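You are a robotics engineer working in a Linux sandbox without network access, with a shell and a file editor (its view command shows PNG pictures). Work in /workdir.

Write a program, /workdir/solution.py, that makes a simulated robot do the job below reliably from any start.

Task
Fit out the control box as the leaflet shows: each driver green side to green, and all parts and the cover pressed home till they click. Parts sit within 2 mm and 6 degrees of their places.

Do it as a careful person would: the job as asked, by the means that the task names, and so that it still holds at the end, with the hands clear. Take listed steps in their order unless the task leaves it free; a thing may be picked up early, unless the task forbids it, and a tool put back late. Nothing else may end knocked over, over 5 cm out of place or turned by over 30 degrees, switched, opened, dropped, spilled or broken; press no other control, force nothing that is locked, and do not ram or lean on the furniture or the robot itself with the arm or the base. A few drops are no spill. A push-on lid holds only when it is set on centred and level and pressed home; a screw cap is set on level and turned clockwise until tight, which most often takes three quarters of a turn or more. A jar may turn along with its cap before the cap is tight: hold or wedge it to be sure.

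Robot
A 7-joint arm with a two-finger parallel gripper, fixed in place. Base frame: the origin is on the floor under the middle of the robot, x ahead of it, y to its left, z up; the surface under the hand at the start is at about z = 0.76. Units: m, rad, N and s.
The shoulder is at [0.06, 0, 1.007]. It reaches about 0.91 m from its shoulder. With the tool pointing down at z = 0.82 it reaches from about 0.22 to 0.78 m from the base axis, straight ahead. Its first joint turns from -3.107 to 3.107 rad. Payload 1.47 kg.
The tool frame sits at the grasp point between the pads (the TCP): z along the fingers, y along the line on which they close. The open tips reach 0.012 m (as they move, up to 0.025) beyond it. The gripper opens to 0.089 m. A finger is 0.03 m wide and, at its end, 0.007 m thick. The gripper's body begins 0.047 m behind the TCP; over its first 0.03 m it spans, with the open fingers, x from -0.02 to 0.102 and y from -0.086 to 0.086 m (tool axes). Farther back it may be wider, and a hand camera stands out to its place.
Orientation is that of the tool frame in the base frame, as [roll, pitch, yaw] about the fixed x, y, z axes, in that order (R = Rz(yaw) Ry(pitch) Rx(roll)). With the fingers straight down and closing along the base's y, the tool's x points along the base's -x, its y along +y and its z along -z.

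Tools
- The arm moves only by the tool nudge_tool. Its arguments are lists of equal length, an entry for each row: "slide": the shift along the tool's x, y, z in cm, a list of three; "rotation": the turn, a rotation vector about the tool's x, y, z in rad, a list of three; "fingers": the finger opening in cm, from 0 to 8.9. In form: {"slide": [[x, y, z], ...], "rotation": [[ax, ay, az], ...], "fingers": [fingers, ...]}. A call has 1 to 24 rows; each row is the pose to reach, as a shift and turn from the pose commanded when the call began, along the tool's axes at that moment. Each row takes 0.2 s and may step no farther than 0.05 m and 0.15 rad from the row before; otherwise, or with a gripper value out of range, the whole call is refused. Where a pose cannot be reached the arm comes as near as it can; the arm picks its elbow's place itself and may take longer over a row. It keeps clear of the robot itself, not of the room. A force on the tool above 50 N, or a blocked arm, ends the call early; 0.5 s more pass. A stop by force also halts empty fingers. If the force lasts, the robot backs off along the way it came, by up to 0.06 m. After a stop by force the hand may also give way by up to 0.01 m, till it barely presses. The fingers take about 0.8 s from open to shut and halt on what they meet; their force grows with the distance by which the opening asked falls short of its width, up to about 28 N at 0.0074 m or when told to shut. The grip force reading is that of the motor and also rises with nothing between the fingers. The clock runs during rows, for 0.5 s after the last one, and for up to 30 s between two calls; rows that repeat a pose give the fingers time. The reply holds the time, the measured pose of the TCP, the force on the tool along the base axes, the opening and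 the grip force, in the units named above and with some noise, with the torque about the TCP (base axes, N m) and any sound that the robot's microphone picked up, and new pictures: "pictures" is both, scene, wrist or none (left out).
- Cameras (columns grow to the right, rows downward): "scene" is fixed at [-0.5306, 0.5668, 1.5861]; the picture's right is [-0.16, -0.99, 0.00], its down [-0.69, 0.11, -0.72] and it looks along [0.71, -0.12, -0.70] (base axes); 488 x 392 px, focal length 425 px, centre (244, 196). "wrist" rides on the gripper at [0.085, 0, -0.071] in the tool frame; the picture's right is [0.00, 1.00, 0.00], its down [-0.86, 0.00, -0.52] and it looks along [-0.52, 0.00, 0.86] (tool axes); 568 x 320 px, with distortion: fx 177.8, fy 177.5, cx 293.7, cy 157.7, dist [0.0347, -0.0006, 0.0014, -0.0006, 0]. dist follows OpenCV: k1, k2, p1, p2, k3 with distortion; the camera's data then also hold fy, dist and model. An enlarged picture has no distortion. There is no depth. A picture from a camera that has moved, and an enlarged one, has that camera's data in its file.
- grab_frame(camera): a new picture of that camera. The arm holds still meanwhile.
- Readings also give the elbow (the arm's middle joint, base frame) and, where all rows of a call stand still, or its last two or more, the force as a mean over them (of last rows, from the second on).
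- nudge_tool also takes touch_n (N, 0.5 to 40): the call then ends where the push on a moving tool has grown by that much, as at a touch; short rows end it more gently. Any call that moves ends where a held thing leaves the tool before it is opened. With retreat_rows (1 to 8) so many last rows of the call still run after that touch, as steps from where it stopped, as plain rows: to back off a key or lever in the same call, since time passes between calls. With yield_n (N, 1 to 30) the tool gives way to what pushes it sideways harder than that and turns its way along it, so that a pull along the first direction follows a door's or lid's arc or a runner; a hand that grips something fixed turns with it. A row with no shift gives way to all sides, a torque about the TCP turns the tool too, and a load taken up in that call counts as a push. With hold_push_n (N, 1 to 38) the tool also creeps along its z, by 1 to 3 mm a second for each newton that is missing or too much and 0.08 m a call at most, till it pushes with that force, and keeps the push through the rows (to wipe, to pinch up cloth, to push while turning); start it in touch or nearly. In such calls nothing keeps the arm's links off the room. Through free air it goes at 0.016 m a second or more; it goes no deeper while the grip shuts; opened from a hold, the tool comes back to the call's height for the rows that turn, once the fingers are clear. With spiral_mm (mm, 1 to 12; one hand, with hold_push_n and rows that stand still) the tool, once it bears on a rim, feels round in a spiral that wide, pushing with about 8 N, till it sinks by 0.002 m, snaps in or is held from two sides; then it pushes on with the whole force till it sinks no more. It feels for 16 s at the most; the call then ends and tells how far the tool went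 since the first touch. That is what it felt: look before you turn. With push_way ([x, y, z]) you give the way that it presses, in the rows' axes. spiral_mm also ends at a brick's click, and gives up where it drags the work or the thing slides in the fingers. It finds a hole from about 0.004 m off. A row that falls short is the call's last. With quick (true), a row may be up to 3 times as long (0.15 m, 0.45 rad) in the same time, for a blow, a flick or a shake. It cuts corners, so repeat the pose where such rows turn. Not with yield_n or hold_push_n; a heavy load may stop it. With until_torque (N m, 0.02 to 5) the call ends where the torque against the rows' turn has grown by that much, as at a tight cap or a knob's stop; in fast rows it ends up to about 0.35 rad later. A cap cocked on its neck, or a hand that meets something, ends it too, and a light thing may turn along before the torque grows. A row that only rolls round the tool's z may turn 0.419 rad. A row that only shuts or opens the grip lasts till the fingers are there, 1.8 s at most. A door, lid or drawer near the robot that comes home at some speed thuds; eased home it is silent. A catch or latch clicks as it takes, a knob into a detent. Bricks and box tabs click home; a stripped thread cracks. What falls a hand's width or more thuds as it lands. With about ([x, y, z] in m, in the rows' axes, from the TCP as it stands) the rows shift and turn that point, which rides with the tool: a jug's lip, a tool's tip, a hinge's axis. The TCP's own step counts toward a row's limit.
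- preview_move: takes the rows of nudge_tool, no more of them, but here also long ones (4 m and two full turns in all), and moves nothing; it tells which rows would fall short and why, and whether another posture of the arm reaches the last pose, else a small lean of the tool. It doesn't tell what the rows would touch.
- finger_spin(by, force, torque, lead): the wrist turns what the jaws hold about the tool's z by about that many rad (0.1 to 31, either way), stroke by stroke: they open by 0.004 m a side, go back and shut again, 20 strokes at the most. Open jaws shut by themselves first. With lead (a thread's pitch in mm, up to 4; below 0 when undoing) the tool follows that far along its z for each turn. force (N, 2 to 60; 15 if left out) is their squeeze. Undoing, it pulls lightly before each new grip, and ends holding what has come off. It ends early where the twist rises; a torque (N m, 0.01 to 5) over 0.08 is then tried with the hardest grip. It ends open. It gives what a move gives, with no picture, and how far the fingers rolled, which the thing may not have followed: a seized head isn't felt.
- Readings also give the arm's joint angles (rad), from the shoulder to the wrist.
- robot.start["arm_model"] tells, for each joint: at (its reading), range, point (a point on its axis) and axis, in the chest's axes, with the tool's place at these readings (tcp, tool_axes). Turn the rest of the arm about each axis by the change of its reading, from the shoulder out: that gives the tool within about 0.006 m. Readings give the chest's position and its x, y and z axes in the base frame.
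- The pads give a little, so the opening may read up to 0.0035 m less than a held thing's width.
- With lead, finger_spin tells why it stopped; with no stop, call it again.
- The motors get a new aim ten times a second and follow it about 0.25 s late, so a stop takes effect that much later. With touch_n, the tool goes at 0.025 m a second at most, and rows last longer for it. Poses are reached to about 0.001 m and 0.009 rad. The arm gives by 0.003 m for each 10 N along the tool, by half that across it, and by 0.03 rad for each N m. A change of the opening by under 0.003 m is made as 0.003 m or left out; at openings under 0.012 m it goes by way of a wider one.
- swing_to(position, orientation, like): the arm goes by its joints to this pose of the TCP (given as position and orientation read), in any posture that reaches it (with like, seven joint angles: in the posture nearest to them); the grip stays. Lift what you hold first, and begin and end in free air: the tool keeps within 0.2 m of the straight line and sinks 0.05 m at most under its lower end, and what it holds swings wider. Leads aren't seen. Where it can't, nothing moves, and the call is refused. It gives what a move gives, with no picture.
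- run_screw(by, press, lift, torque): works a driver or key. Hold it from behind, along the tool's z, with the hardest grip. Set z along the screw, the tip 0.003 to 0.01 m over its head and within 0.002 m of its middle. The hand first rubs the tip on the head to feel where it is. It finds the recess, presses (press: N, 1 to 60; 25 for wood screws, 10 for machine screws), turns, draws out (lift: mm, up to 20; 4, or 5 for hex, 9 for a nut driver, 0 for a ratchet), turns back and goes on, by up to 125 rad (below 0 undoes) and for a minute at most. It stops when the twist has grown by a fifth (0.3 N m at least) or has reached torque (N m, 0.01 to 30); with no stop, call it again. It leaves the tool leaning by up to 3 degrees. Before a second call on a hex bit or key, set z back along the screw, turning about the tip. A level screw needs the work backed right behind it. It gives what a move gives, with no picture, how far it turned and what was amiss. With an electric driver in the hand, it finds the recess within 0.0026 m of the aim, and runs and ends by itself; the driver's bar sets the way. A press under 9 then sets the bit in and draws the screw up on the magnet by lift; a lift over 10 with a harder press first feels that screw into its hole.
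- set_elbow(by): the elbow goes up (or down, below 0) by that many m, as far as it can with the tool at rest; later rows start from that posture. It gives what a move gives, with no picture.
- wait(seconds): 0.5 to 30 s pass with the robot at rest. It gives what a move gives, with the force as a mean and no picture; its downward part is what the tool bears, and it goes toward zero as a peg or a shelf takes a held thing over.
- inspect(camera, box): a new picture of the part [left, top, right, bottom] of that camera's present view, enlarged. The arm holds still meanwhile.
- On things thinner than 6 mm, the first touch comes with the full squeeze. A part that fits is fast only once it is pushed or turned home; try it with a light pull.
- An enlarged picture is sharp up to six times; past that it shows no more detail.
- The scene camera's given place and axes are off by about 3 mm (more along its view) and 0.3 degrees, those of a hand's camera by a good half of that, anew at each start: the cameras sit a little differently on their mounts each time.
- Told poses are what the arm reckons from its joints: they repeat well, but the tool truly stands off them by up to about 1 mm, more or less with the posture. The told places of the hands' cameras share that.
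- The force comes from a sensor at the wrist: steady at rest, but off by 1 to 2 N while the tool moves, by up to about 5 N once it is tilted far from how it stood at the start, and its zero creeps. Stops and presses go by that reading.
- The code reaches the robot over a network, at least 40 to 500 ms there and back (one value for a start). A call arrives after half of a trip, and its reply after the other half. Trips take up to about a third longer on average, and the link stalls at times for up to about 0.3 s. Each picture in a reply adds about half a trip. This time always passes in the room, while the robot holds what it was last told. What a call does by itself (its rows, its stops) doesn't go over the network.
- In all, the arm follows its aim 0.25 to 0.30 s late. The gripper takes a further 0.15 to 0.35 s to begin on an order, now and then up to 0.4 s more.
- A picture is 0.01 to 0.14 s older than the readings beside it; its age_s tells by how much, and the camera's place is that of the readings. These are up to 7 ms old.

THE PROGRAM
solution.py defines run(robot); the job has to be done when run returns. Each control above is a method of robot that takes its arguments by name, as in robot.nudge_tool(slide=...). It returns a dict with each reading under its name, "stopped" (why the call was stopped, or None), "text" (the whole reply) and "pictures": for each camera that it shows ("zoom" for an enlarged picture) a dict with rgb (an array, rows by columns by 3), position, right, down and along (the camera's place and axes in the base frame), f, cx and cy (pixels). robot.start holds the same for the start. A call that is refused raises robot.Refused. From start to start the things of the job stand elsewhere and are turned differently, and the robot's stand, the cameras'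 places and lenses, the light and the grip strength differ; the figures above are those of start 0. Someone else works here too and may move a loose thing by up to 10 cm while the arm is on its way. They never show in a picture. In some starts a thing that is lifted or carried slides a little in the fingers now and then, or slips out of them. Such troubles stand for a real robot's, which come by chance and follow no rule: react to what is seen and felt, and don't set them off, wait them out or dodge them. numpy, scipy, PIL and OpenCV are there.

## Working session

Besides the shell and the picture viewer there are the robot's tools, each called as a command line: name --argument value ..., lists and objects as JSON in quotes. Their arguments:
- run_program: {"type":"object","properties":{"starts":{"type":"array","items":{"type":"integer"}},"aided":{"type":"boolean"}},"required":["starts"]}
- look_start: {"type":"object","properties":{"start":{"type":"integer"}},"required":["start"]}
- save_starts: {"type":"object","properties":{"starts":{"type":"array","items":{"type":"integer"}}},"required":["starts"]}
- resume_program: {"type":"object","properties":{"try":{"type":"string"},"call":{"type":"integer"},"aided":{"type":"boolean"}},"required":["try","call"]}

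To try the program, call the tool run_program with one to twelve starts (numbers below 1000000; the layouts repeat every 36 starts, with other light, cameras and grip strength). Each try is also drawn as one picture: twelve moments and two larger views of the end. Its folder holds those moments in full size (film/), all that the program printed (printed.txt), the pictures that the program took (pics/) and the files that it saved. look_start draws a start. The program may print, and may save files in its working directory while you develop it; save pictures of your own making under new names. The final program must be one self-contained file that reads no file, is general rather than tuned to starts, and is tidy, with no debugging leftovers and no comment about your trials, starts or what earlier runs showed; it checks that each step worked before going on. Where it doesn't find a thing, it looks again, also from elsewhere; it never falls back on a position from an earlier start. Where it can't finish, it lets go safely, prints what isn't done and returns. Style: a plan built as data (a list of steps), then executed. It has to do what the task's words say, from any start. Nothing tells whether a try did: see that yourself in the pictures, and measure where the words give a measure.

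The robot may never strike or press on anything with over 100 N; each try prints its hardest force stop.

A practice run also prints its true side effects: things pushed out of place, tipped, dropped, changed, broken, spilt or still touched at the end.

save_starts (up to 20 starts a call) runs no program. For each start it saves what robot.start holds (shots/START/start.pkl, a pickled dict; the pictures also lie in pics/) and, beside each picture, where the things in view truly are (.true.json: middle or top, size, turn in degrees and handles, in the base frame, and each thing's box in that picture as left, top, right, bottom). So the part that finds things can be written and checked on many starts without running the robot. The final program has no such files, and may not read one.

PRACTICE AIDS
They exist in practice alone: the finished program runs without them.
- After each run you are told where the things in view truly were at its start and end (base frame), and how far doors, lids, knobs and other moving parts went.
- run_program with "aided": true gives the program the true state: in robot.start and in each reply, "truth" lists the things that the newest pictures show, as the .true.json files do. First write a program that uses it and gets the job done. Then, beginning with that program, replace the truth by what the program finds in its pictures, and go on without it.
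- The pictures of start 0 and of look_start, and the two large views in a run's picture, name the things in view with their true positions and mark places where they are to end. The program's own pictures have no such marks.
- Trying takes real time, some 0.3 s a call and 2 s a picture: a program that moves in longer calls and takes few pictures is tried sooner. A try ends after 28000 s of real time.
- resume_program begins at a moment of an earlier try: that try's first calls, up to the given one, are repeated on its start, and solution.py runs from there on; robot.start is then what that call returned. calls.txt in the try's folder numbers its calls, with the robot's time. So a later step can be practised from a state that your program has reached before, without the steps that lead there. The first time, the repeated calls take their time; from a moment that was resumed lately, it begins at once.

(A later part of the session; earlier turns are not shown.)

```bash
cd /workdir && cat dev/dbg.py dev/lib.py dev/pics.py; cat src/a_geom.py
```

```text
import pickle,time,functools,os,glob as _glob
np.set_printoptions(precision=2,suppress=True,linewidth=200)
GAIN=[1.]; LOG=open('log.txt','w'); PICS=[]; T0=time.time(); TRUTH={}; DATA=[]; CLOCK=[0]; COUNT=[None]; CUR=[None]
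def log(*a): __builtins__['print'](*a,file=LOG) if isinstance(__builtins__,dict) else __builtins__.print(*a,file=LOG); LOG.flush()
def print(*a): log('>>',*a,'[t=%.0f call %s]'%(CLOCK[0],COUNT[0] and COUNT[0].n))
_vi=View.__init__
def _init(self,picture,*k): _vi(self,picture,*k); self.pic={**picture,'gain':k[2]}
View.__init__=_init
def _overlay(v,things,around,size,out=200,label=''):
    im=(v.rgb[...,::-1]*255).clip(0,255).astype(np.uint8)
    c=v.project(around); h=size/2*v.focal/np.linalg.norm(around-v.eye); sc=out/2/h
    M=np.array([[sc,0,out/2-sc*c[0]],[0,sc,out/2-sc*c[1]]]); im=cv2.warpAffine(im,M,(out,out),flags=cv2.INTER_CUBIC)
    for sh,p in things:
        for q in v.project(visible_edges(v,sh,p)[0]): cv2.circle(im,tuple(int(x) for x in np.round((M@[*q,1])*4)),2,(255,255,0),-1,cv2.LINE_AA,2)
    cv2.putText(im,'%d %s'%(len(PICS),label),(3,14),0,0.45,(0,0,0),3); cv2.putText(im,'%d %s'%(len(PICS),label),(3,14),0,0.45,(255,255,255),1)
    PICS.append(im)
def _save():
    for k in range(0,len(PICS),40):
        P=PICS[k:k+40]; P=P+[np.zeros_like(P[0])]*(-len(P)%8)
        cv2.imwrite('ov%d.png'%(k//40),np.concatenate([np.concatenate(P[i:i+8],1) for i in range(0,len(P),8)]))
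    np.save('ov.npy',np.array(PICS))
def _desc(p): return '%s tilt %.0f head %.0f'%(p[:3,3].round(0),np.degrees(np.arccos(np.clip(p[2,2],-1,1))),np.degrees(heading(p[:3,0] if abs(p[2,2])>.7 else p[:3,2])))
def _wrap(cls,name,after=None):
    f=getattr(cls,name)
    @functools.wraps(f)
    def g(self,*a,**k):
        r=f(self,*a,**k)
        if after: after(self,r,*a,**k)
        else: log('  ',name)
        return r
    setattr(cls,name,g)
_read=Arm.read
def _rd(self,r):
    s=_read(self,r); tx=r.get('text',''); CLOCK[0]=r['clock']
    snd=[l for l in tx.split('\n') if 'heard' in l]
    if (s and 'as much as was asked' not in s) or (snd and 'snap' not in snd[0]): log('     STOP',s and s[:70],snd,'tip',self.tip.round(0),'F',self.force,'w',self.width)
    return s
Arm.read=_rd
NM={'purple':'motor driver','orange':'extruder driver','red':'ten-amp fuse','yellow':'twenty-amp fuse','blue':'bed relay'}
def _true(name,point):
    C=[t for t in TRUTH.get('t',[]) if t['name']==name]
    return min(C,key=lambda t:np.linalg.norm(np.array(t['centre'])*1000-point)) if C else None
_fp=find_pose
def find_pose(shape,views,near,things,expected):
    r=_fp(shape,views,near,things,expected); _keep(dict(kind='pose',shape=shape,views=views,near=near,things=things,expected=expected,truth=TRUTH.get('t',[]),result=r)); return r
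def _keep(d):
    with open('data.pkl','ab') as f: _P(f).dump(d)
def _ex(self,r,part,near,expected):
    e=''
    if r[1] is not None:
        mid=carry(r[1],part.shape.middle); t=_true(NM[part.colour],mid)
        if t:
            d=mid-np.array(t['centre'])*1000; dt=np.degrees(np.arccos(np.clip(r[1][2,2],-1,1)))-t['tilt']
            e='err %.1f,%.0f'%(np.linalg.norm(d),dt)+(' WRONG' if (np.linalg.norm(d)>4 or abs(dt)>7) and r[0]>.28 else '')
        _overlay(self.fresh[1],[(part.shape,r[1])],mid,56,label='%.2f'%r[0])
    log('  examine',near.round(0),'%.2f'%r[0],_desc(r[1]) if r[1] is not None else '',e,'pic',len(PICS)-1)
_wrap(Hand,'examine',_ex)
def _ch(s,r,o):
    g,c=r
    if g: log('   grasp %.1f tip'%c,carry(g.tool,TIP).round(0),'z',g.tool[:3,2].round(2),'cam %.1f open %.0f/%.0f cov %.2f strain %.1f'%(heading(g.tool[:3,0]),g.opening,g.width,coverage(g.tool,g.cheeks),s.arm.strain(g.tool)),'risk %.1f %.1f'%(s.finger_risk(g.tool[None],[g.opening])[0],s.room.body_risk([g.tool])[0]))
_wrap(Hand,'choose',_ch)
_wrap(Hand,'lift_alone',lambda s,r:log('   weight %.2f'%(s.tare-s.arm.force[2])))
_wrap(Hand,'shove',lambda s,r,part,pose:log('   SHOVE',pose[:3,3].round(0),'->',r[:3,3].round(0),'z',s.arm.pose[:3,2].round(2)))
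_fe=Arm.feel
def _feel(self,goal,*a,**k):
    r=_fe(self,goal,*a,**k); d=self.pose[2,3]-goal[2,3]
    if d>7: log('     early touch %.1f'%d,self.force)
    return r
Arm.feel=_feel
_wrap(Hand,'close_on',lambda s,r,*a,**k:log('   gripped w %.1f held'%s.arm.width,s.held[:3,3].round(1)))
_wrap(Hand,'choose_stage',lambda s,r:log('stage',s.stage[:3,3].round(0),'head %.2f'%heading(s.stage[:3,0]),'edge',s.room.edge[:3,3].round(0),'cover',s.room.poses[COVER][:3,3].round(0),'box',s.room.poses[BOX][:3,3].round(0),'mount',s.arm.mount[:3,3].round(1)))
_wrap(Room,'survey'); _wrap(Hand,'put_aside')
def _loc(s,r,shape):
    t=_true('control box' if shape is BOX else 'fan cover',r[:3,3]); v=LAST[-1]
    log('  located',_desc(r),t and (t['centre'],t['yaw']),'sup %.2f'%support(shape,r,LAST[-2:],1.5),'pic',len(PICS)); _overlay(v,[(shape,r)],carry(r,shape.middle),200)
    _keep(dict(kind='locate',shape=shape,views=LAST[-3:],result=r,truth=t))
_wrap(Room,'locate',_loc)
_look=Arm.look; LAST=[]
def _lk(self,*a,**k):
    v=_look(self,*a,**k); LAST.append(v); del LAST[:-4]; return v
Arm.look=_lk
_sh=Hand.see_held
def _see(self,shape,*a,**k):
    h0=self.held.copy(); r=_sh(self,shape,*a,**k)
    pose=self.arm.pose@self.held; d=inverse(h0)@self.held
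    log('   held %.2f d'%support(shape,pose,LAST[-1:]),d[:3,3].round(1),np.degrees(turn_vector(d)).round(1),'pic',len(PICS))
    _overlay(LAST[-1],[(shape,pose)],carry(pose,shape.middle),48 if shape is not COVER else 200)
    return r
Hand.see_held=_see
_sb=Job.see_box
def _seeb(self,views,*a,**k):
    b0=self.room.poses[BOX].copy(); r=_sb(self,views,*a,**k)
    d=inverse(b0)@self.room.poses[BOX]; log('   box',r,'%.2f'%support(BOX,self.room.poses[BOX],views,1),'d',d[:3,3].round(1),np.degrees(turn_vector(d)).round(1))
    if not r: v=views[-1]; _overlay(v,[(BOX,self.room.poses[BOX])],v.eye+v.pose[:3,2]*(785-v.eye[2])/v.pose[2,2],125)
    return r
Job.see_box=_seeb
_bd=Arm.bear_down; TR=[]
def _b(self,*a): _bd(self,*a); TR.append((self.tip[2],self.force[2],np.hypot(*self.force[:2])))
Arm.bear_down=_b
_pr=Arm.press
def _p(self,*a,**k):
    TR.clear(); z=self.tip[2]; r=None
    try: r=_pr(self,*a,**k); return r
    finally: log('   press',r and (r[0],round(r[1],1)),'z0 %.1f'%z,' '.join('%.1f@%.0f'%(z-t[0],t[1]) for t in TR),'side %.0f'%max([t[2] for t in TR]+[0]))
Arm.press=_p
_to=Job.touch_off
def _t(self,part,seat):
    h=self.hand.held.copy(); _to(self,part,seat); log('   rim d',(inverse(h)@self.hand.held)[:3,3].round(1))
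Job.touch_off=_t
def _si(s,r,part):
    seat=s.room.poses[BOX]@part.seat; t=_true(NM[part.colour],seat[:3,3])
    log('   sits',r,'share %.2f sup %.2f'%(share_of_colour(part.shape,seat,LAST[-1],part.colour),support(part.shape,seat,LAST[-1:],1)),t and (np.array(t['centre'])*1000-carry(seat,part.shape.middle)).round(0),'pic',len(PICS)); _overlay(LAST[-1],[(part.shape,seat)],carry(seat,part.shape.middle),50)
_wrap(Job,'sits',_si)
# ---- checkpoints
_SH={'BOX':BOX,'TRAY':TRAY,'COVER':COVER,**{'P%d'%k:p.shape for k,p in enumerate(PARTS)}}
class Counter:
    def __init__(s,robot,n=0): s._r=robot; s.n=n; s.start=robot.start; s.Refused=robot.Refused; COUNT[0]=s
    def __getattr__(s,name):
        f=getattr(s._r,name)
        def g(**k):
            s.n+=1; r=f(**k)
            if name=='inspect':
                TRUTH['t']=r.get('truth',[])
                for t in TRUTH['t']:
                    if t['name'] not in ('extruder driver','ten-amp fuse','twenty-amp fuse','bed relay','control box','antistatic holder')+('fan cover',)*bool(CUR[0]): continue
                    c=np.array(t['centre'])*1000; o=TRUTH.get(t['name']); TRUTH[t['name']]=c
                    if o is not None and np.linalg.norm(c-o)>2.5 and t['name']!=NM.get(CUR[0]): log('     MOVED',t['name'],o,'->',c,'call',s.n)
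            return r
        return g
class _P(pickle.Pickler):
    def persistent_id(s,o):
        if isinstance(o,Counter): return 'robot'
        if isinstance(o,Shape): return next((k for k,v in _SH.items() if v is o),None) or ('shape',o.blocks)
        if isinstance(o,Part): return ('part',[p.name for p in PARTS].index(o.name))
        if isinstance(o,Grasp): return ('grasp',tuple(o))
        if isinstance(o,View): return ('view',o.pic,(o.told,o.pose,o.others),getattr(o,'clear',np.zeros(0)).astype(np.float16))
class _U(pickle.Unpickler):
    def persistent_load(s,i):
        if i=='robot': return COUNT[0]
        if isinstance(i,str): return _SH[i]
        if i[0]=='shape': return Shape(i[1],50)
        if i[0]=='part': return PARTS[i[1]]
        if i[0]=='grasp': return Grasp(*i[1])
        v=View(i[1],i[2][0],np.eye(4),i[1].get('gain',GAIN[0]),i[2][2]); v.pose=i[2][1]; v.clear=i[3].astype(np.float32); return v
CKID='%05d'%(hash((time.time(),os.getpid()))%100000)
def checkpoint(job,tag):
    d={n:{k:v for k,v in vars(o).items() if k not in('arm','room','hand')} for n,o in dict(job=job,arm=job.arm,room=job.room,hand=job.hand).items()}
    os.makedirs('/workdir/ck',exist_ok=True)
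    _P(open('/workdir/ck/%s_%d_%s.pkl'%(CKID,job.arm.robot.n,tag),'wb')).dump(d); log('== ck %s_%d'%(CKID,job.arm.robot.n))
def restore(robot,key):
    Counter(robot,int(key.split('_')[1])); d=_U(open(_glob.glob('/workdir/ck/%s_*'%key)[0],'rb')).load()
    job=Job.__new__(Job); job.arm=Arm.__new__(Arm); job.room=Room.__new__(Room); job.hand=Hand.__new__(Hand)
    for n,o in dict(job=job,arm=job.arm,room=job.room,hand=job.hand).items(): vars(o).update(d[n])
    job.closed=getattr(job,'closed',False); job.room.arm=job.hand.arm=job.arm; job.hand.room=job.room
    return job
def run_steps(robot,steps,job=None):
    job=job or Job(Counter(robot))
    try:
        for k in steps:
            step=PLAN[k]; print(step.name); CUR[0]=step.arguments and step.arguments[0].colour
            for _ in range(step.tries):
                if k>1: checkpoint(job,str(k))
                if succeeds(lambda: step.action(job,*step.arguments),robot,1): break
                succeeds(job.recover,robot,4)
            else: print('GAVE UP'); break
        import resource; print('END cpu %.0f rss %d'%(time.process_time(),resource.getrusage(0).ru_maxrss/1000),[resource.getrlimit(k) for k in (resource.RLIMIT_AS,resource.RLIMIT_CPU,resource.RLIMIT_DATA)])
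    finally: _save()
    return job
import traceback
def succeeds(action,robot,tries):
    for _ in range(tries):
        try: action(); return True
        except (Trouble,robot.Refused) as t: print(f"  {t}")
        except Exception as t: print('  BUG',traceback.format_exc()[-700:])
    return False
_nu=Arm.nudge
def _nudge(self,poses,pressing=False,**o):
    r=None
    try: r=_nu(self,poses,pressing,**o); return r
    finally:
        m=inverse(poses[-1])@self.pose
        if r is not True and not pressing and self.width>0.5*(self.opening==0) and (np.linalg.norm(m[:3,3])>4 or np.linalg.norm(turn_vector(m))>.05): log('     SHORT %.0f %.2f'%(np.linalg.norm(m[:3,3]),np.linalg.norm(turn_vector(m))),'q',self.joints,'twist %.2f'%self.wrist(self.pose)[1],'tip',self.tip.round(0),'call',COUNT[0].n)
Arm.nudge=_nudge
_un=Arm.untangle
def _unt(self):
    q=self.joints.copy(); _un(self)
    if np.abs(q-self.joints).max()>.01: log('     UNTANGLE',q,'->',self.joints)
Arm.untangle=_unt
_tr=Room.travel; _fo=Arm.follow; HI=[0]
def _trav(self,goal):
    if not self.carried: return _tr(self,goal)
    HI[0]=0; t=time.process_time()
    try: _tr(self,goal)
    finally:
        if HI[0]>110: log('     carried up to %.0f cpu %.1f'%(HI[0],time.process_time()-t))
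def _fol(self,poses,**k):
    HI[0]=max([HI[0]]+[carry(p,TIP)[2]-BENCH for p in poses]); return _fo(self,poses,**k)
Room.travel=_trav; Arm.follow=_fol
import glob,os,sys
os.chdir('/tmp')
_src=''.join(open(f).read() for f in sorted(glob.glob('/workdir/src/*.py')))+open('/workdir/dev/dbg.py').read()
exec(compile(_src,'src','exec'),globals())
import builtins
print=builtins.print
def load(run):
    f=open('/workdir/runs/%s/data.pkl'%run,'rb')
    while f.peek(1):
        d=_U(f).load()
        yield from (d if isinstance(d,list) else [d])
class Stub:
    start=None; Refused=RuntimeError
def offline(key):
    job=restore(Stub(),key); job.arm.route=[]
    def follow(poses,**k):
        a=job.arm; a.route=list(poses); a.aim=a.pose=a.route[-1]; a.tip=carry(a.pose,TIP); a.joints=a.joints.copy(); a.joints[6]=-a.wrist(a.pose)[1]; return False
    job.arm.follow=follow
    return job
import sys,cv2,numpy as np
# pics.py run:idx ... -> /tmp/m.png
ims=[]
for a in sys.argv[1:]:
    r,i=a.split(':'); P=np.load('/workdir/runs/%s/ov.npy'%r)
    lo,hi=(i.split('-')*2)[:2]; ims+=list(P[int(lo):int(hi)+1])
ims+=[0*ims[0]]*(-len(ims)%6)
cv2.imwrite('/tmp/m.png',np.concatenate([np.concatenate(ims[i:i+6],1) for i in range(0,len(ims),6)]))
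"""Fit out the control box: four drivers, two fuses, the relay and the cover.

The parts lie on their sides. Each one is carried to a clear spot at the bench's
front edge, gripped there from the side, turned upright, lined up over its socket
with the wrist camera and pressed home. Lengths are in mm, angles in rad, and a
pose is a 4 x 4 matrix in the base frame.
"""
import re
from collections import namedtuple
from contextlib import suppress
from functools import lru_cache
from itertools import product

import cv2
import numpy as np
from numpy.lib.stride_tricks import sliding_window_view
from scipy.spatial import ConvexHull
from scipy.spatial.transform import Rotation

BENCH = 760.0
X, Y, Z = np.eye(3)
AROUND = 0 * X, X, -X, Y, -Y


class Trouble(Exception):
    """A step did not go as planned and may be tried again."""


class NoRoom(Trouble):
    """The hand can't get to a place."""


# ---------------------------------------------------------------- geometry

def unit(v):
    return v / np.maximum(np.linalg.norm(v, axis=-1, keepdims=True), 1e-12)


def shift(v):
    pose = np.eye(4)
    pose[:3, 3] = v
    return pose


def turn(v):
    pose = np.eye(4)
    pose[:3, :3] = cv2.Rodrigues(np.asarray(v, float))[0]
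    return pose


FLIPS = np.eye(4), turn(np.pi * Z)


def turn_about(point, v):
    return shift(point) @ turn(v) @ shift(-point)


def turn_onto(a, b):
    """The shortest turn that takes one direction onto another, as a vector."""
    return unit(np.cross(a, b)) * np.arccos(np.clip(a @ b, -1, 1))


def inverse(pose):
    return np.linalg.inv(pose)


def carry(pose, points):
    return np.asarray(points) @ pose[:3, :3].T + pose[:3, 3]


def turn_vector(pose):
    return Rotation.from_matrix(pose[:3, :3]).as_rotvec()


def heading(v):
    return np.arctan2(v[1], v[0])


def level(angle):
    return np.array([np.cos(angle), np.sin(angle), 0.0])


def wrap(angle, period=2 * np.pi):
    return (angle + period / 2) % period - period / 2


def axes_of(pose):
    return shift(-pose[:3, 3]) @ pose


def lattice(*axes):
    return np.stack(np.meshgrid(*axes, indexing="ij"), -1).reshape(-1, len(axes))


def sheet(xs, ys, z):
    return lattice(xs, ys, [z]).reshape(len(xs), len(ys), 3)


def gap(a, b):
    """The level distance between two points."""
    return np.linalg.norm((a - b)[:2])


class Shape:
    """A rigid thing made of blocks (x0, x1, y0, y1, z0, z1, colour)."""

    def __init__(self, blocks, step=1.2):
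        self.blocks = blocks
        bounds = np.array([b[:6] for b in blocks], float).reshape(-1, 3, 2)
        self.lo, self.hi = bounds.min(2), bounds.max(2)
        self.colours = sorted({b[6] for b in blocks})
        self.colour = np.array([self.colours.index(b[6]) for b in blocks])
        self.middle = (self.lo.min(0) + self.hi.max(0)) / 2
        self.radius = np.linalg.norm(self.hi.max(0) - self.middle)
        self.corners = np.concatenate([lattice(*b) for b in bounds])
        sides = ConvexHull(self.corners).equations
        weight = np.average((self.lo + self.hi) / 2, 0, (self.hi - self.lo).prod(1))
        feet = weight - (sides @ [*weight, 1])[:, None] * sides[:, :3]
        self.rests = -sides[(feet @ sides[:, :3].T + sides[:, 3]).max(1) < 1e-6, :3]
        points, axes = [], []
        for lo, hi in zip(self.lo, self.hi):
            for axis in range(3):
                count = min(int((hi - lo)[axis] / step), 24)
                spans = [(lo[k], hi[k]) for k in range(3)]
                spans[axis] = np.linspace(lo[axis], hi[axis], count + 2)[1:-1]
                points.append(lattice(*spans))
                axes += [axis] * (4 * count)
        self.edge_points, self.edge_ways = np.concatenate(points), np.eye(3)[axes]

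    def cast(self, origin, rays):
        """Each ray's first hit: distance in ray lengths, block (-1: none) and face axis."""
        slope = (1 / np.where(np.abs(rays) < 1e-9, 1e-9, rays)).astype(np.float32)
        enter, leave = [], np.inf
        for k in range(3):
            a = slope[:, k, None] * (self.lo[:, k] - origin[k]).astype(np.float32)
            b = slope[:, k, None] * (self.hi[:, k] - origin[k]).astype(np.float32)
            enter.append(np.minimum(a, b))
            leave = np.minimum(leave, np.maximum(a, b))
        hit = np.maximum(np.maximum(enter[0], enter[1]), enter[2])
        hit[(hit > leave) | (hit < 0)] = np.inf
        rows, block = np.arange(len(rays)), hit.argmin(1)
        face = np.argmax([e[rows, block] for e in enter], 0)
        hit = hit[rows, block]
        return hit, np.where(np.isfinite(hit), block, -1), face

    def lowest(self, pose):
        return carry(pose, self.corners)[:, 2].min()

    def settled(self, pose, floor=BENCH):
        """The nearest pose in which the shape rests on a level floor."""
        ups = self.rests @ pose[:3, :3].T
        pose = turn_about(carry(pose, self.middle), turn_onto(ups[ups[:, 2].argmax()], Z)) @ pose
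        return shift(Z * (floor - self.lowest(pose))) @ pose

    def height(self, points):
        """The height of the shape's top at the points (in the shape's frame); 0 beside it."""
        over = ((points[:, None, :2] > self.lo[:, :2]) & (points[:, None, :2] < self.hi[:, :2])).all(2)
        return (over * self.hi[:, 2]).max(1)

    def cheeks(self, axis):
        """Points on the two outermost faces across an axis, which a grip along it bears on."""
        sides = []
        for bounds, end in ((self.lo, self.lo[:, axis].min()), (self.hi, self.hi[:, axis].max())):
            outer = np.abs(bounds[:, axis] - end) < 0.5
            lo, hi = self.lo[outer].min(0), self.hi[outer].max(0)
            lo[axis] = hi[axis] = end
            sides.append(np.unique(lattice(*np.linspace(lo, hi, 13)[1::2].T), axis=0))
        return np.array(sides)

    def distance(self, points):
        """How far the points (in the shape's frame) are from the shape."""
        gaps = np.maximum(np.maximum(self.lo - points[:, None], points[:, None] - self.hi), 0)
        return np.sqrt((gaps ** 2).sum(2).min(1))


def surface(things, points):
    """The height of the bench, or of whichever of the (shape, pose) pairs stands there."""
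    tops = [pose[2, 3] + shape.height(carry(inverse(pose), points)) for shape, pose in things]
    return np.max([np.where(top > pose[2, 3], top, 0) for top, (_, pose) in zip(tops, things)]
                  + [np.full(len(points), BENCH)], 0)
```

```bash
cd /workdir && awk '/fit the 20 A fuse/,0' runs/037_start0/log.txt | cut -c1-190 | head -120
```

```text
>> fit the 20 A fuse [t=734 call 397]
== ck 27889_397
  examine [339. 574. 768.] 0.64 [341. 574. 762.] tilt 86 head 157 err 0.4,-1 pic 34
   grasp 15.0 tip [327. 584. 771.] z [-0.5   0.47 -0.73] cam -0.8 open 32/22 cov 0.21 strain 0.1 risk 2.4 0.0
   SHOVE [341. 574. 762.] -> [398. 540. 762.] z [-0.59  0.33 -0.73]
     MOVED bed relay [362. 533. 768.] -> [382. 516. 768.] call 418
  examine [395. 542. 763.] 0.78 [399. 537. 762.] tilt 86 head 147 err 0.7,-1 pic 35
   grasp 10.0 tip [394. 536. 762.] z [-0.06  0.04 -1.  ] cam 1.0 open 28/18 cov 0.54 strain 0.0 risk 0.6 3.2
   gripped w 20.1 held [ 3.5  3.4 23.7]
   weight 0.41
     MOVED bed relay [382. 516. 768.] -> [716. -30. 768.] call 439
  examine [690. -18. 763.] 0.00   pic 35
   survey
  examine [390. 537. 768.] 0.55 [399. 537. 762.] tilt 86 head 147 err 0.4,-1 pic 36
   grasp 10.4 tip [394. 536. 762.] z [-0.06  0.04 -1.  ] cam 1.0 open 28/18 cov 0.36 strain 0.0 risk 0.0 3.2
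     STOP stopped in row 2: the held thing left the tool; the commanded pose is  [] tip [394. 536. 762.] F [ 0.11 -0.76  0.4 ] w 0.0
>>   stopped in row 2: the held thing left the tool [t=886 call 464]
== ck 27889_466
  examine [396. 539. 762.] 0.61 [426. 521. 762.] tilt 86 head 148 err 0.9,-1 pic 37
   grasp 16.7 tip [419. 516. 762.] z [-0.06  0.04 -1.  ] cam 1.0 open 23/18 cov 0.41 strain 0.0 risk 1.7 6.5
   SHOVE [426. 521. 762.] -> [452. 506. 762.] z [-0.41  0.24 -0.88]
  examine [449. 508. 762.] 0.74 [452. 507. 762.] tilt 86 head 150 err 1.0,-1 pic 38
   grasp 6.8 tip [449. 507. 761.] z [ 0.  0. -1.] cam -0.9 open 32/22 cov 0.76 strain 0.3 risk 0.8 2.5
     early touch 9.9 [-0.1 -0.7  0.4]
>>   the fingers came down on something [t=954 call 493]
== ck 27889_495
  examine [449. 508. 762.] 0.74 [452. 507. 762.] tilt 86 head 150 err 0.8,-1 pic 39
   grasp 9.1 tip [457. 504. 763.] z [ 0.13 -0.08 -0.99] cam 2.6 open 29/19 cov 0.44 strain 0.2 risk 0.4 3.7
   gripped w 18.9 held [ 5.   0.  24.5]
   weight 0.27
     early touch 14.9 [ 0.4 -0.6  1. ]
     MOVED bed relay [716. -30. 768.] -> [719. -31. 768.] call 520
  examine [690. -18. 774.] 0.64 [693. -11. 762.] tilt 86 head -119 err 0.6,-1 pic 40
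     early touch 14.3 [ 1.5 -0.6 -0.3]
>>   the fingers came down on something [t=1037 call 530]
== ck 27889_535
  examine [691. -14. 762.] 0.65 [693. -11. 762.] tilt 86 head -119 err 0.9,-1 pic 41
     early touch 14.0 [ 1.5 -0.9 -0.7]
>>   the fingers came down on something [t=1068 call 547]
   survey
stage [754. -95. 760.] head 0.94 edge [277. 277. 760.] cover [644. 139. 760.] box [481. 289. 760.] mount [ 1.3 -0.9  3.5]
== ck 27889_575
  examine [691. -14. 762.] 0.65 [693. -11. 762.] tilt 86 head -119 err 0.3,-1 pic 42
   grasp 5.2 tip [692. -13. 761.] z [ 0.  0. -1.] cam 1.1 open 24/19 cov 0.71 strain 0.1 risk 1.8 0.0
     early touch 9.6 [ 0.4 -0.2  0.3]
>>   the fingers came down on something [t=1130 call 586]
== ck 27889_588
  examine [692. -14. 762.] 0.69 [693. -11. 762.] tilt 86 head -119 err 0.3,-1 pic 43
   grasp 6.8 tip [688. -20. 761.] z [ 0.  0. -1.] cam 1.1 open 24/19 cov 0.71 strain 0.1 risk 3.5 0.0
     early touch 9.1 [ 0.1 -0.8 -0.4]
>>   the fingers came down on something [t=1155 call 599]
== ck 27889_601
  examine [692. -14. 762.] 0.68 [693. -11. 762.] tilt 86 head -119 err 0.6,-1 pic 44
   grasp 9.2 tip [684. -10. 762.] z [-0.03 -0.06 -1.  ] cam -0.5 open 23/18 cov 0.39 strain 0.0 risk 0.5 0.0
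     STOP stopped in row 3: the held thing left the tool; the commanded pose is  [] tip [684. -10. 760.] F [ 0.07 -0.65  0.74] w 0.0
>>   stopped in row 3: the held thing left the tool [t=1181 call 613]
== ck 27889_615
  examine [691. -14. 762.] 0.50 [707.  17. 762.] tilt 86 head -124 err 0.6,-1 pic 45
   grasp 5.2 tip [708.  19. 761.] z [ 0.  0. -1.] cam 1.0 open 29/19 cov 0.70 strain 0.1 risk 2.7 0.0
   gripped w 19.2 held [-2.3  0.  23.4]
   weight 0.16
  examine [752. -98. 762.] 0.85 [754. -95. 762.] tilt 86 head -126 err 0.4,-1 pic 46
   gripped w 19.2 held [-12.   -0.   30.3]
   held 0.41 d [ 0.   0.2 -0.2] [-0.  -0.3  0. ] pic 47
   box True 0.38 d [-0.2  0.2 -0.2] [ 0.  -0.  -0.1]
   box True 0.34 d [ 0.  -0.1 -0. ] [ 0. -0. -0.]
   held 0.42 d [-0.1  0.1 -0. ] [-0.   1.5  0. ] pic 48
   held 0.45 d [ 0.3 -0.1  0.1] [ 0.1 -1.3 -0.1] pic 49
   rim d [ 0.6 -0.  -0.3]
   press (True, np.float64(6.1)) z0 796.8 0.8@4 1.0@6 1.1@11 1.5@13 1.7@17 3.9@18 6.9@16 6.9@19 side 2
   sits True share 0.87 sup 0.21 [ 0. -0. -0.] pic 50
>> fit the bed relay [t=1285 call 675]
== ck 27889_675
  examine [721. 240. 768.] 0.15 [741. 231. 765.] tilt 72 head 140 err 270.8,-18 pic 51
  examine [745. 222. 768.] 0.19 [747. 218. 772.] tilt 26 head 49 err 257.4,-64 pic 52
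  examine [745. 222. 768.] 0.27 [739. 230. 770.] tilt 87 head 141 err 270.7,-3 pic 53
   grasp 3.3 tip [736. 234. 766.] z [ 0.12  0.14 -0.98] cam -0.7 open 32/22 cov 0.61 strain 0.1 risk 0.0 0.2
>>   the fingers don't hold it as they should [t=1331 call 698]
== ck 27889_700
  examine [732. 237. 770.] 0.14 [736. 244. 764.] tilt 1 head 49 err 278.7,-89 pic 54
  examine [739. 252. 768.] 0.20 [748. 243. 767.] tilt 37 head 135 err 281.3,-53 pic 55
  examine [739. 252. 768.] 0.19 [748. 243. 767.] tilt 38 head 135 err 281.0,-52 pic 56
  examine [759. 236. 768.] 0.13 [732. 252. 766.] tilt 0 head 140 err 285.9,-90 pic 57
   survey
  examine [733. 252. 768.] 0.21 [746. 250. 767.] tilt 13 head -131 err 282.5,-77 pic 58
  examine [733. 252. 768.] 0.17 [751. 241. 768.] tilt 72 head 140 err 282.2,-18 pic 59
  examine [754. 233. 768.] 0.22 [747. 243. 769.] tilt 42 head 134 err 281.5,-48 pic 60
  examine [754. 233. 768.] 0.20 [750. 241. 766.] tilt 43 head 147 err 271.6,-47 pic 61
   survey
  examine [724. -34. 768.] 0.44 [714. -29. 768.] tilt 92 head -30 err 0.8,2 pic 62
   grasp 1.0 tip [725. -35. 761.] z [ 0.  0. -1.] cam -0.5 open 33/23 cov 0.83 strain 0.0 risk 0.0 0.0
   gripped w 22.4 held [-13.1   0.   18.3]
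   weight 0.38
  examine [ 749. -103.  768.] 0.55 [754. -95. 767.] tilt 90 head -126 err 1.0,0 pic 63
   gripped w 22.4 held [-6.2  0.  33. ]
   held 0.54 d [-0.9 -0.2 -1.2] [ 0.1 -2.2  0.1] pic 64
   box True 0.39 d [ 0.1 -0.   0.2] [ 0.  -0.   0.1]
   box True 0.38 d [ 0.  -0.1  0.1] [ 0. -0.  0.]
   held 0.50 d [-0.3  0.1 -0.2] [ 0.1 -0.1  0. ] pic 65
   held 0.46 d [-0.2 -0.  -0.1] [ 0.  -0.2  0. ] pic 66
   rim d [1.7 0.1 1.3]
   press (True, np.float64(6.1)) z0 800.9 1.1@2 2.3@6 2.7@8 2.7@11 2.9@15 3.2@20 4.1@22 7.2@19 7.2@24 side 3
   sits True share 0.96 sup 0.39 [-1.  1.  0.] pic 67
>> put on the cover [t=1593 call 863]
== ck 27889_863
  located [644. 138. 760.] tilt 0 head 122 ([0.644, 0.138, 0.789], 122.0) sup 0.44 pic 68
   gripped w 39.9 held [-0.9  0.  68.3]
     carried up to 128 cpu 0.0
   held 0.24 d [-0.1  0.1  0.2] [-0.2  0.6  0.3] pic 69
   box True 0.15 d [ 0.1 -0.9  0.2] [ 0. -0.  0.]
   held 0.27 d [-0.1  0.2 -0. ] [ 0.1 -0.6 -0.1] pic 70
     early touch 7.5 [-0.3 -1.9 -0.9]
   press (True, np.float64(1.5)) z0 821.0 0.1@3 0.2@7 0.2@11 0.3@13 0.3@18 0.8@20 1.6@23 1.6@26 side 5
>> take the hand away [t=1643 call 893]
== ck 27889_893
>> END cpu 161 rss 535 [(-1, -1), (-1, -1), (-1, -1)] [t=1644 call 894]
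```

```bash
cd /workdir && python3 dev/pics.py 037_start0:34-39 037_start0:51-62
```

```text
(no output)
```

View /tmp/m.png

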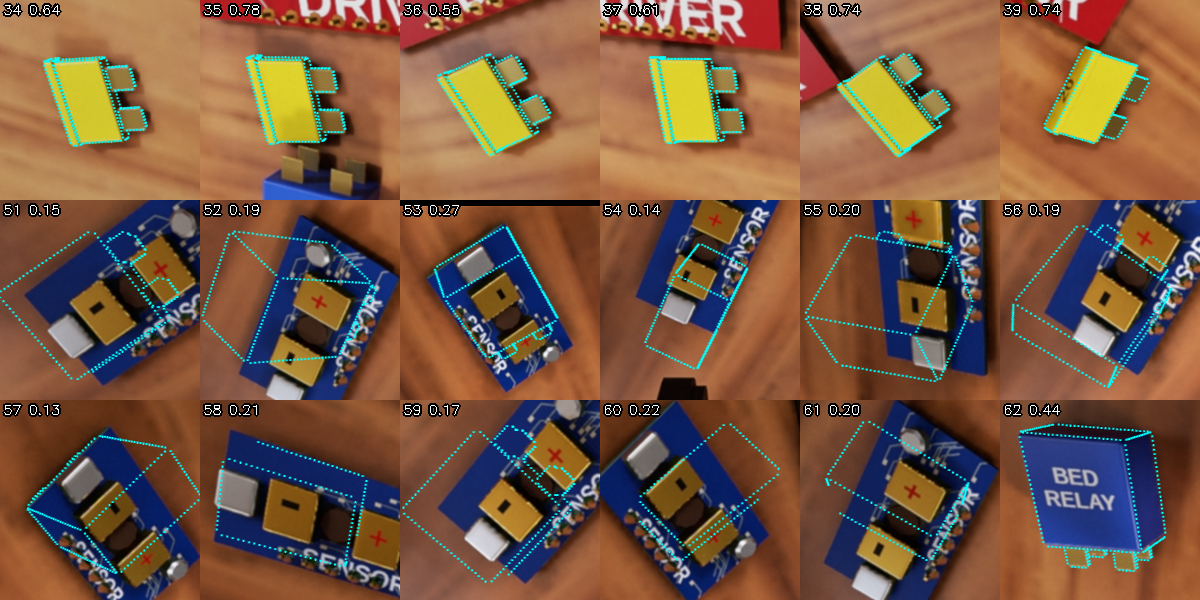

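```bash
cd /workdir && awk '/fit the X driver/,/fit the 10 A/' runs/037_start39/log.txt | grep -v "^== ck\|box True" | cut -c1-170 | head -150
```

```text
>> fit the X driver [t=42 call 23]
  examine [556. 242. 768.] 0.47 [552. 249. 768.] tilt 102 head -49 err 0.7,0 pic 0
   grasp 0.6 tip [554. 247. 761.] z [ 0.  0. -1.] cam -0.8 open 30/20 cov 0.91 strain 0.1 risk 0.0 0.0
   gripped w 20.4 held [-2.4 -0.  18.1]
   weight -0.02
  examine [ 573. -442.  767.] 0.54 [ 578. -440.  768.] tilt 102 head -163 err 1.4,0 pic 1
   gripped w 20.4 held [-7.   0.  26.2]
  examine [ 588. -441.  772.] 0.49 [ 589. -440.  765.] tilt 0 head 63 err 1.0,0 pic 2
   grasp 3.4 tip [ 589. -440.  766.] z [-0.  0. -1.] cam 1.1 open 30/20 cov 0.74 strain 0.3 risk 0.0 0.0
   gripped w 20.4 held [-0.6  0.  25.6]
   weight 0.16
   held 0.46 d [ 0.1  0.  -0.2] [-0.1 -0.3 -0.1] pic 3
   held 0.41 d [-0.3 -0.  -0.3] [0.  0.2 0. ] pic 4
   held 0.37 d [ 0.1 -0.  -0. ] [ 0.  -0.2 -0.1] pic 5
   rim d [ 0.6 -0.   0.7]
   press (True, np.float64(5.5)) z0 793.3 0.3@5 0.7@6 1.1@9 2.3@10 2.7@11 5.7@11 5.8@15 side 3
   sits True share 0.89 sup 0.39 [ 1. -1. -1.] pic 6
>> fit the Y driver [t=221 call 100]
  examine [734. 246. 768.] 0.50 [739. 252. 768.] tilt 102 head -121 err 1.0,0 pic 7
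   grasp 3.2 tip [738. 250. 766.] z [ 0.15  0.25 -0.96] cam 1.0 open 30/20 cov 0.63 strain 0.1 risk 0.0 0.0
   gripped w 20.4 held [ 2.9 -0.  23.2]
   weight 0.26
  examine [ 573. -442.  769.] 0.55 [ 578. -440.  768.] tilt 102 head -164 err 0.2,0 pic 8
   gripped w 20.4 held [-6.8  0.  26.6]
  examine [ 588. -440.  772.] 0.49 [ 589. -439.  765.] tilt 0 head 61 err 0.9,0 pic 9
   grasp 2.5 tip [ 589. -439.  767.] z [-0.04 -0.07 -1.  ] cam -2.1 open 30/20 cov 0.49 strain 0.2 risk 0.0 0.0
   gripped w 20.4 held [-0.1 -0.  26.1]
   weight -0.08
   held 0.34 d [ 0.4  0.  -0.2] [ 0.1 -0.2  0.2] pic 10
   held 0.32 d [ 0.3 -0.  -0.3] [-0.   0.   0.1] pic 11
   held 0.32 d [-0.4 -0.  -0.5] [-0.1  6.9  0. ] pic 12
   rim d [-1.6 -0.   1.3]
   press (False, np.float64(0.1)) z0 794.7 0.1@5 0.1@8 0.1@10 0.1@13 0.1@15 0.1@18 0.2@20 0.2@25 side 4
   held 0.30 d [ 0.3 -0.  -0.6] [ 0.3  0.4 -0.2] pic 13
   held 0.29 d [ 0.2 -0.  -0.2] [-0.1  0.4 -0.1] pic 14
   rim d [ 0.8 -0.  -1. ]
   press (True, np.float64(5.7)) z0 794.5 0.3@5 0.8@7 1.3@9 2.2@11 2.5@14 2.7@15 3.3@17 5.9@17 6.0@20 side 2
   sits True share 0.90 sup 0.32 [ 0. -1.  0.] pic 15
>> fit the Z driver [t=433 call 197]
  examine [690. 320. 768.] 0.32 [696. 314. 769.] tilt 87 head 146 err 1.5,3 pic 16
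   grasp 8.0 tip [696. 325. 771.] z [ 0.13  0.27 -0.95] cam -2.2 open 33/23 cov 0.44 strain 0.5 risk 0.0 0.0
   gripped w 22.8 held [ 9.9 -5.8 23.2]
   weight 0.13
>>   out of reach [t=473 call 212]
     early touch 12.4 [-0.3  0.   1. ]
   put_aside
  examine [ 583. -448.  768.] 0.56 [ 586. -453.  768.] tilt 102 head 148 err 0.3,0 pic 17
   grasp 0.8 tip [ 584. -451.  761.] z [ 0.  0. -1.] cam -0.6 open 30/20 cov 0.87 strain 0.2 risk 0.0 0.0
   gripped w 20.4 held [ 2.1 -0.  18.2]
   weight -0.11
  examine [ 573. -442.  767.] 0.56 [ 578. -440.  768.] tilt 102 head -163 err 0.3,0 pic 18
   gripped w 20.4 held [-6.4  0.  25.7]
  examine [ 588. -441.  772.] 0.49 [ 589. -440.  765.] tilt 0 head 61 err 0.2,0 pic 19
   grasp -1.0 tip [ 589. -440.  766.] z [-0.  0. -1.] cam -2.1 open 30/20 cov 0.74 strain 0.2 risk 0.0 0.0
   gripped w 20.4 held [ 0.1  0.  26. ]
   weight 0.13
   held 0.38 d [ 0.3  0.  -0.2] [-0.   0.2  0.3] pic 20
   held 0.31 d [-0.2 -0.  -0.5] [-0.1  2.8  0.1] pic 21
   held 0.27 d [ 0.  0. -0.] [-0.   0.7  0.1] pic 22
   rim d [-1.5 -0.   1. ]
   press (True, np.float64(5.5)) z0 793.5 -0.1@3 0.9@6 1.7@7 1.8@11 5.4@9 5.4@10 side 3
   sits True share 0.89 sup 0.34 [ 0. -1.  0.] pic 23
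>> fit the extruder driver [t=666 call 296]
  examine [770. -66. 768.] 0.45 [773. -76. 768.] tilt 102 head 107 err 0.6,0 pic 24
   grasp 11.0 tip [780. -76. 771.] z [ 0.57 -0.37 -0.73] cam -0.6 open 40/30 cov 0.33 strain 0.1 risk 0.0 0.0
   SHOVE [773. -76. 768.] -> [769. -61. 768.] z [ 0.38  0.11 -0.92]
  examine [768. -56. 766.] 0.66 [768. -62. 768.] tilt 102 head 103 err 0.5,0 pic 25
   grasp 9.9 tip [775. -63. 770.] z [ 0.45 -0.34 -0.83] cam -0.6 open 40/30 cov 0.36 strain 0.1 risk 0.0 0.0
   gripped w 27.2 held [-7.   1.5 23. ]
   weight 0.15
     carried up to 228 cpu 0.5
  examine [ 573. -442.  768.] 0.53 [ 581. -441.  768.] tilt 102 head -156 err 0.7,0 pic 26
   gripped w 20.4 held [-6.2  0.  26.8]
  examine [ 588. -441.  772.] 0.54 [ 588. -440.  766.] tilt 0 head 71 err 0.8,0 pic 27
   grasp -3.0 tip [ 588. -440.  766.] z [-0.  0. -1.] cam -1.9 open 30/20 cov 0.74 strain 0.1 risk 0.0 0.0
   gripped w 20.4 held [-0.  0. 25.]
   weight 0.21
   held 0.29 d [ 0.   0.  -2.6] [-0.2  8.2 -0.1] pic 28
   held 0.18 d [-0.1  0.   0.1] [-0.   0.1 -0.1] pic 29
   held 0.14 d [-0.  0.  0.] [ 0.  -0.1 -0. ] pic 30
   rim d [-2.   0.   1.8]
   press (False, np.float64(0.1)) z0 794.1 0.0@4 0.0@7 0.0@10 0.0@14 0.0@17 0.1@21 side 2
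   held 0.15 d [ 0.1 -0.1 -0.2] [ 0.   1.1 -0.1] pic 31
   held 0.15 d [ 0.1  0.  -0.1] [-0.1  0.1 -0. ] pic 32
   rim d [-0.2 -0.1  0.1]
   press (False, np.float64(0.1)) z0 793.9 0.0@3 0.0@7 0.0@9 0.0@15 0.1@17 0.1@21 side 3
   held 0.15 d [ 0.2 -0.1 -0.2] [ 0.1  0.3 -0.1] pic 33
   held 0.15 d [ 0.2  0.  -0.1] [-0. -0. -0.] pic 34
   rim d [-0.  -0.1  0.1]
   press (False, np.float64(0.1)) z0 793.7 0.0@4 0.0@7 0.1@11 0.1@14 0.1@16 0.1@21 side 3
   held 0.15 d [ 0.3  0.  -0.2] [-0.  0. -0.] pic 35
   held 0.15 d [ 0.1 -0.  -0.1] [-0.1  0.   0. ] pic 36
   rim d [ 0.2  0.  -0.1]
   press (False, np.float64(5.0)) z0 795.1 1.4@2 2.1@5 2.4@8 3.8@9 4.0@12 4.5@16 6.3@16 6.3@19 6.3@23 6.3@26 6.3@30 6.4@32 6.4@37 6.4@40 6.4@42 side 3
   press (True, np.float64(3.0)) z0 805.8 0.0@3 0.0@8 0.1@11 0.1@13 0.4@15 0.6@19 2.8@22 3.0@24 side 7
   sits True share 0.84 sup 0.14 [ 0. -1. -1.] pic 37
>> fit the 10 A fuse [t=1013 call 459]
```

```bash
cd /workdir && python3 dev/pics.py 037_start39:9-14 037_start39:26-37
```

```text
(no output)
```

View /tmp/m.png

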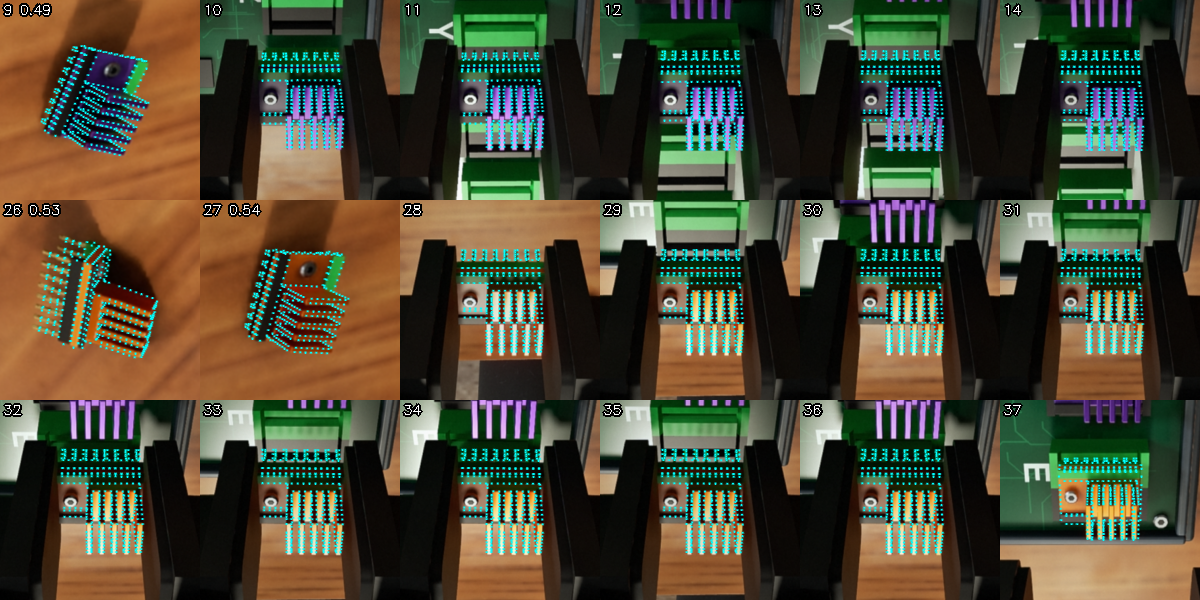

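```bash
cd /workdir && awk '/fit the 10 A/,0' runs/037_start39/log.txt | grep -v "^== ck\|box True" | cut -c1-150 | head -120
```

```text
>> fit the 10 A fuse [t=1013 call 459]
  examine [686. 276. 773.] 0.56 [690. 284. 767.] tilt 86 head -132 err 0.7,-1 pic 38
   grasp 12.2 tip [691. 285. 776.] z [ 0.46  0.51 -0.73] cam 0.8 open 24/19 cov 0.19 strain 0.1 risk 0.0 0.0
   SHOVE [690. 284. 767.] -> [720. 284. 767.] z [ 0.01 -0.   -1.  ]
  examine [717. 281. 767.] 0.54 [708. 282. 762.] tilt 86 head -147 err 0.6,-1 pic 39
   grasp 9.0 tip [711. 279. 763.] z [ 0.15 -0.02 -0.99] cam -0.1 open 34/24 cov 0.35 strain 0.0 risk 0.7 0.0
   gripped w 22.4 held [-3.1 -4.  25. ]
   weight 0.20
  examine [ 575. -441.  763.] 0.71 [ 578. -441.  762.] tilt 86 head -164 err 0.6,-1 pic 40
   gripped w 19.2 held [-11.9  -0.   30.7]
   held 0.42 d [-0.3 -0.  -0.8] [ 0. -1. -0.] pic 41
   held 0.40 d [-0.2  0.  -0. ] [ 0.2  1.6 -0.1] pic 42
   held 0.38 d [ 0.3 -0.  -0.1] [-0.  -1.2  0. ] pic 43
   rim d [-0.8 -0.   0.7]
   press (True, np.float64(6.0)) z0 799.5 1.6@2 2.4@5 3.6@8 4.6@10 5.2@12 7.6@12 7.6@15 side 3
   sits True share 0.93 sup 0.32 [-0. -1. -1.] pic 44
>> fit the 20 A fuse [t=1177 call 534]
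  examine [524.  -4. 768.] 0.68 [518.  -0. 762.] tilt 86 head -53 err 0.2,-1 pic 45
   grasp 1.5 tip [522.  -5. 761.] z [ 0.  0. -1.] cam -0.9 open 29/19 cov 0.75 strain 0.1 risk 0.0 0.0
   gripped w 19.2 held [-6.7  0.  23.4]
   weight 0.21
  examine [ 575. -441.  762.] 0.80 [ 578. -439.  762.] tilt 86 head -162 err 0.8,-1 pic 46
   gripped w 19.2 held [-12.7  -0.   30.7]
     STOP stopped in row 15: the held thing left the tool; the commanded pose is [] tip [ 656. -213.  821.] F [0.4 0.9 0.2] w 0.0
>>   stopped in row 15: the held thing left the tool [t=1276 call 572]
  examine [ 656. -227.  768.] 0.55 [ 651. -268.  762.] tilt 86 head 121 err 0.9,-1 pic 47
   grasp 1.6 tip [ 648. -263.  761.] z [ 0.  0. -1.] cam -1.0 open 29/19 cov 0.74 strain 0.0 risk 0.0 0.0
   gripped w 19.2 held [ 5.6  0.  23.3]
   weight -0.06
  examine [ 575. -441.  762.] 0.83 [ 578. -440.  762.] tilt 86 head -164 err 0.7,-1 pic 48
   gripped w 19.2 held [-12.3   0.   30.5]
   held 0.39 d [-0.3 -0.1 -0.4] [-0.1 -0.3  0.1] pic 49
   held 0.43 d [ 0.  0. -0.] [-0.   0.5  0. ] pic 50
   held 0.45 d [ 0.1 -0.1 -0.1] [-0.   0.1  0. ] pic 51
   rim d [-0.6 -0.   0.5]
   press (True, np.float64(6.5)) z0 797.8 0.8@5 1.2@6 1.7@8 1.9@11 2.4@14 3.3@15 3.3@19 7.2@17 7.3@20 side 3
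   sits True share 0.93 sup 0.45 [-0. -1. -0.] pic 52
>> fit the bed relay [t=1410 call 637]
  examine [556. 102. 768.] 0.46 [566.  94. 767.] tilt 89 head 143 err 1.1,-1 pic 53
   grasp 1.6 tip [556. 101. 761.] z [ 0.  0. -1.] cam -0.6 open 33/23 cov 0.83 strain 0.1 risk 0.6 0.0
   gripped w 22.4 held [13.  -0.1 19.2]
   weight 0.39
     STOP stopped in row 10: the held thing left the tool; the commanded pose is [] tip [559. -52. 832.] F [0.4 1.2 0.6] w 0.0
>>   stopped in row 10: the held thing left the tool [t=1451 call 652]
  examine [562. -53. 768.] 0.00   pic 53
  examine [563.  18. 768.] 0.46 [572.  11. 767.] tilt 90 head 151 err 1.2,0 pic 54
   grasp 1.0 tip [561.  17. 761.] z [ 0.  0. -1.] cam -0.5 open 32/22 cov 0.83 strain 0.0 risk 0.0 0.0
   gripped w 22.4 held [11.6 -0.  18.7]
   weight 0.42
     STOP stopped in row 18: the held thing left the tool; the commanded pose is [] tip [ 566. -370.  806.] F [0.1 1.  0.4] w 0.0
>>   stopped in row 18: the held thing left the tool [t=1505 call 677]
  examine [ 568. -370.  768.] 0.00   pic 54
  examine [ 557. -309.  768.] 0.24 [ 558. -312.  783.] tilt 175 head -3  pic 55
  examine [ 557. -309.  768.] 0.29 [ 558. -311.  785.] tilt 180 head 178  pic 56
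   grasp 1.0 tip [ 558. -311.  762.] z [ 0.  0. -1.] cam -0.0 open 32/22 cov 0.83 strain 0.0 risk 0.0 0.0
   gripped w 22.4 held [-0.3 -0.   1.5]
   weight 0.12
  examine [ 578. -441.  774.] 0.38 [ 578. -440.  784.] tilt 180 head -163 err 0.8,-0 pic 57
   gripped w 22.4 held [ 6.9  0.  10. ]
  examine [ 579. -443.  774.] 0.48 [ 594. -439.  767.] tilt 90 head -163 err 0.8,0 pic 58
   gripped w 22.4 held [-6.   0.  32.8]
   held 0.35 d [ 0.2 -0.1 -0.3] [-0. -2. -0.] pic 59
   held 0.29 d [-0.5  0.  -0.4] [-0.1  1.1 -0.1] pic 60
   held 0.28 d [-0.2  0.  -0.3] [ 0.  -0.3  0. ] pic 61
   rim d [0.9 0.  0.5]
     STOP stopped in row 3: the force on the tool passed its limit at 50 N (the  ['heard: snap'] tip [663.  73. 793.] F [ 1.58  1.24 29.6 ] w 22.4
   press (True, np.float64(6.8)) z0 800.5 0.5@5 1.2@7 1.5@9 1.9@12 2.1@15 2.3@18 3.7@20 3.7@22 4.0@25 4.5@27 7.3@30 7.3@5 side 3
   sits True share 0.94 sup 0.34 [-0. -1.  0.] pic 62
>> put on the cover [t=1713 call 779]
  located [ 613. -120.  760.] tilt 0 head 17 ([0.613, -0.121, 0.789], -163.0) sup 0.45 pic 63
   gripped w 40.0 held [-0.3 -0.1 68. ]
   held 0.20 d [ 0.7  0.1 -0.1] [ 0.  -0.9  0.2] pic 64
   held 0.19 d [-0.1 -0.5 -0.9] [-0.1 -0.6 -0.1] pic 65
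     early touch 7.5 [0.3 1.2 0.3]
   press (True, np.float64(2.5)) z0 821.8 -0.0@4 0.7@5 1.2@8 1.2@10 1.3@14 1.4@17 1.5@18 2.5@21 2.5@23 side 4
>> take the hand away [t=1772 call 809]
>> END cpu 130 rss 421 [(-1, -1), (-1, -1), (-1, -1)] [t=1773 call 810]
```

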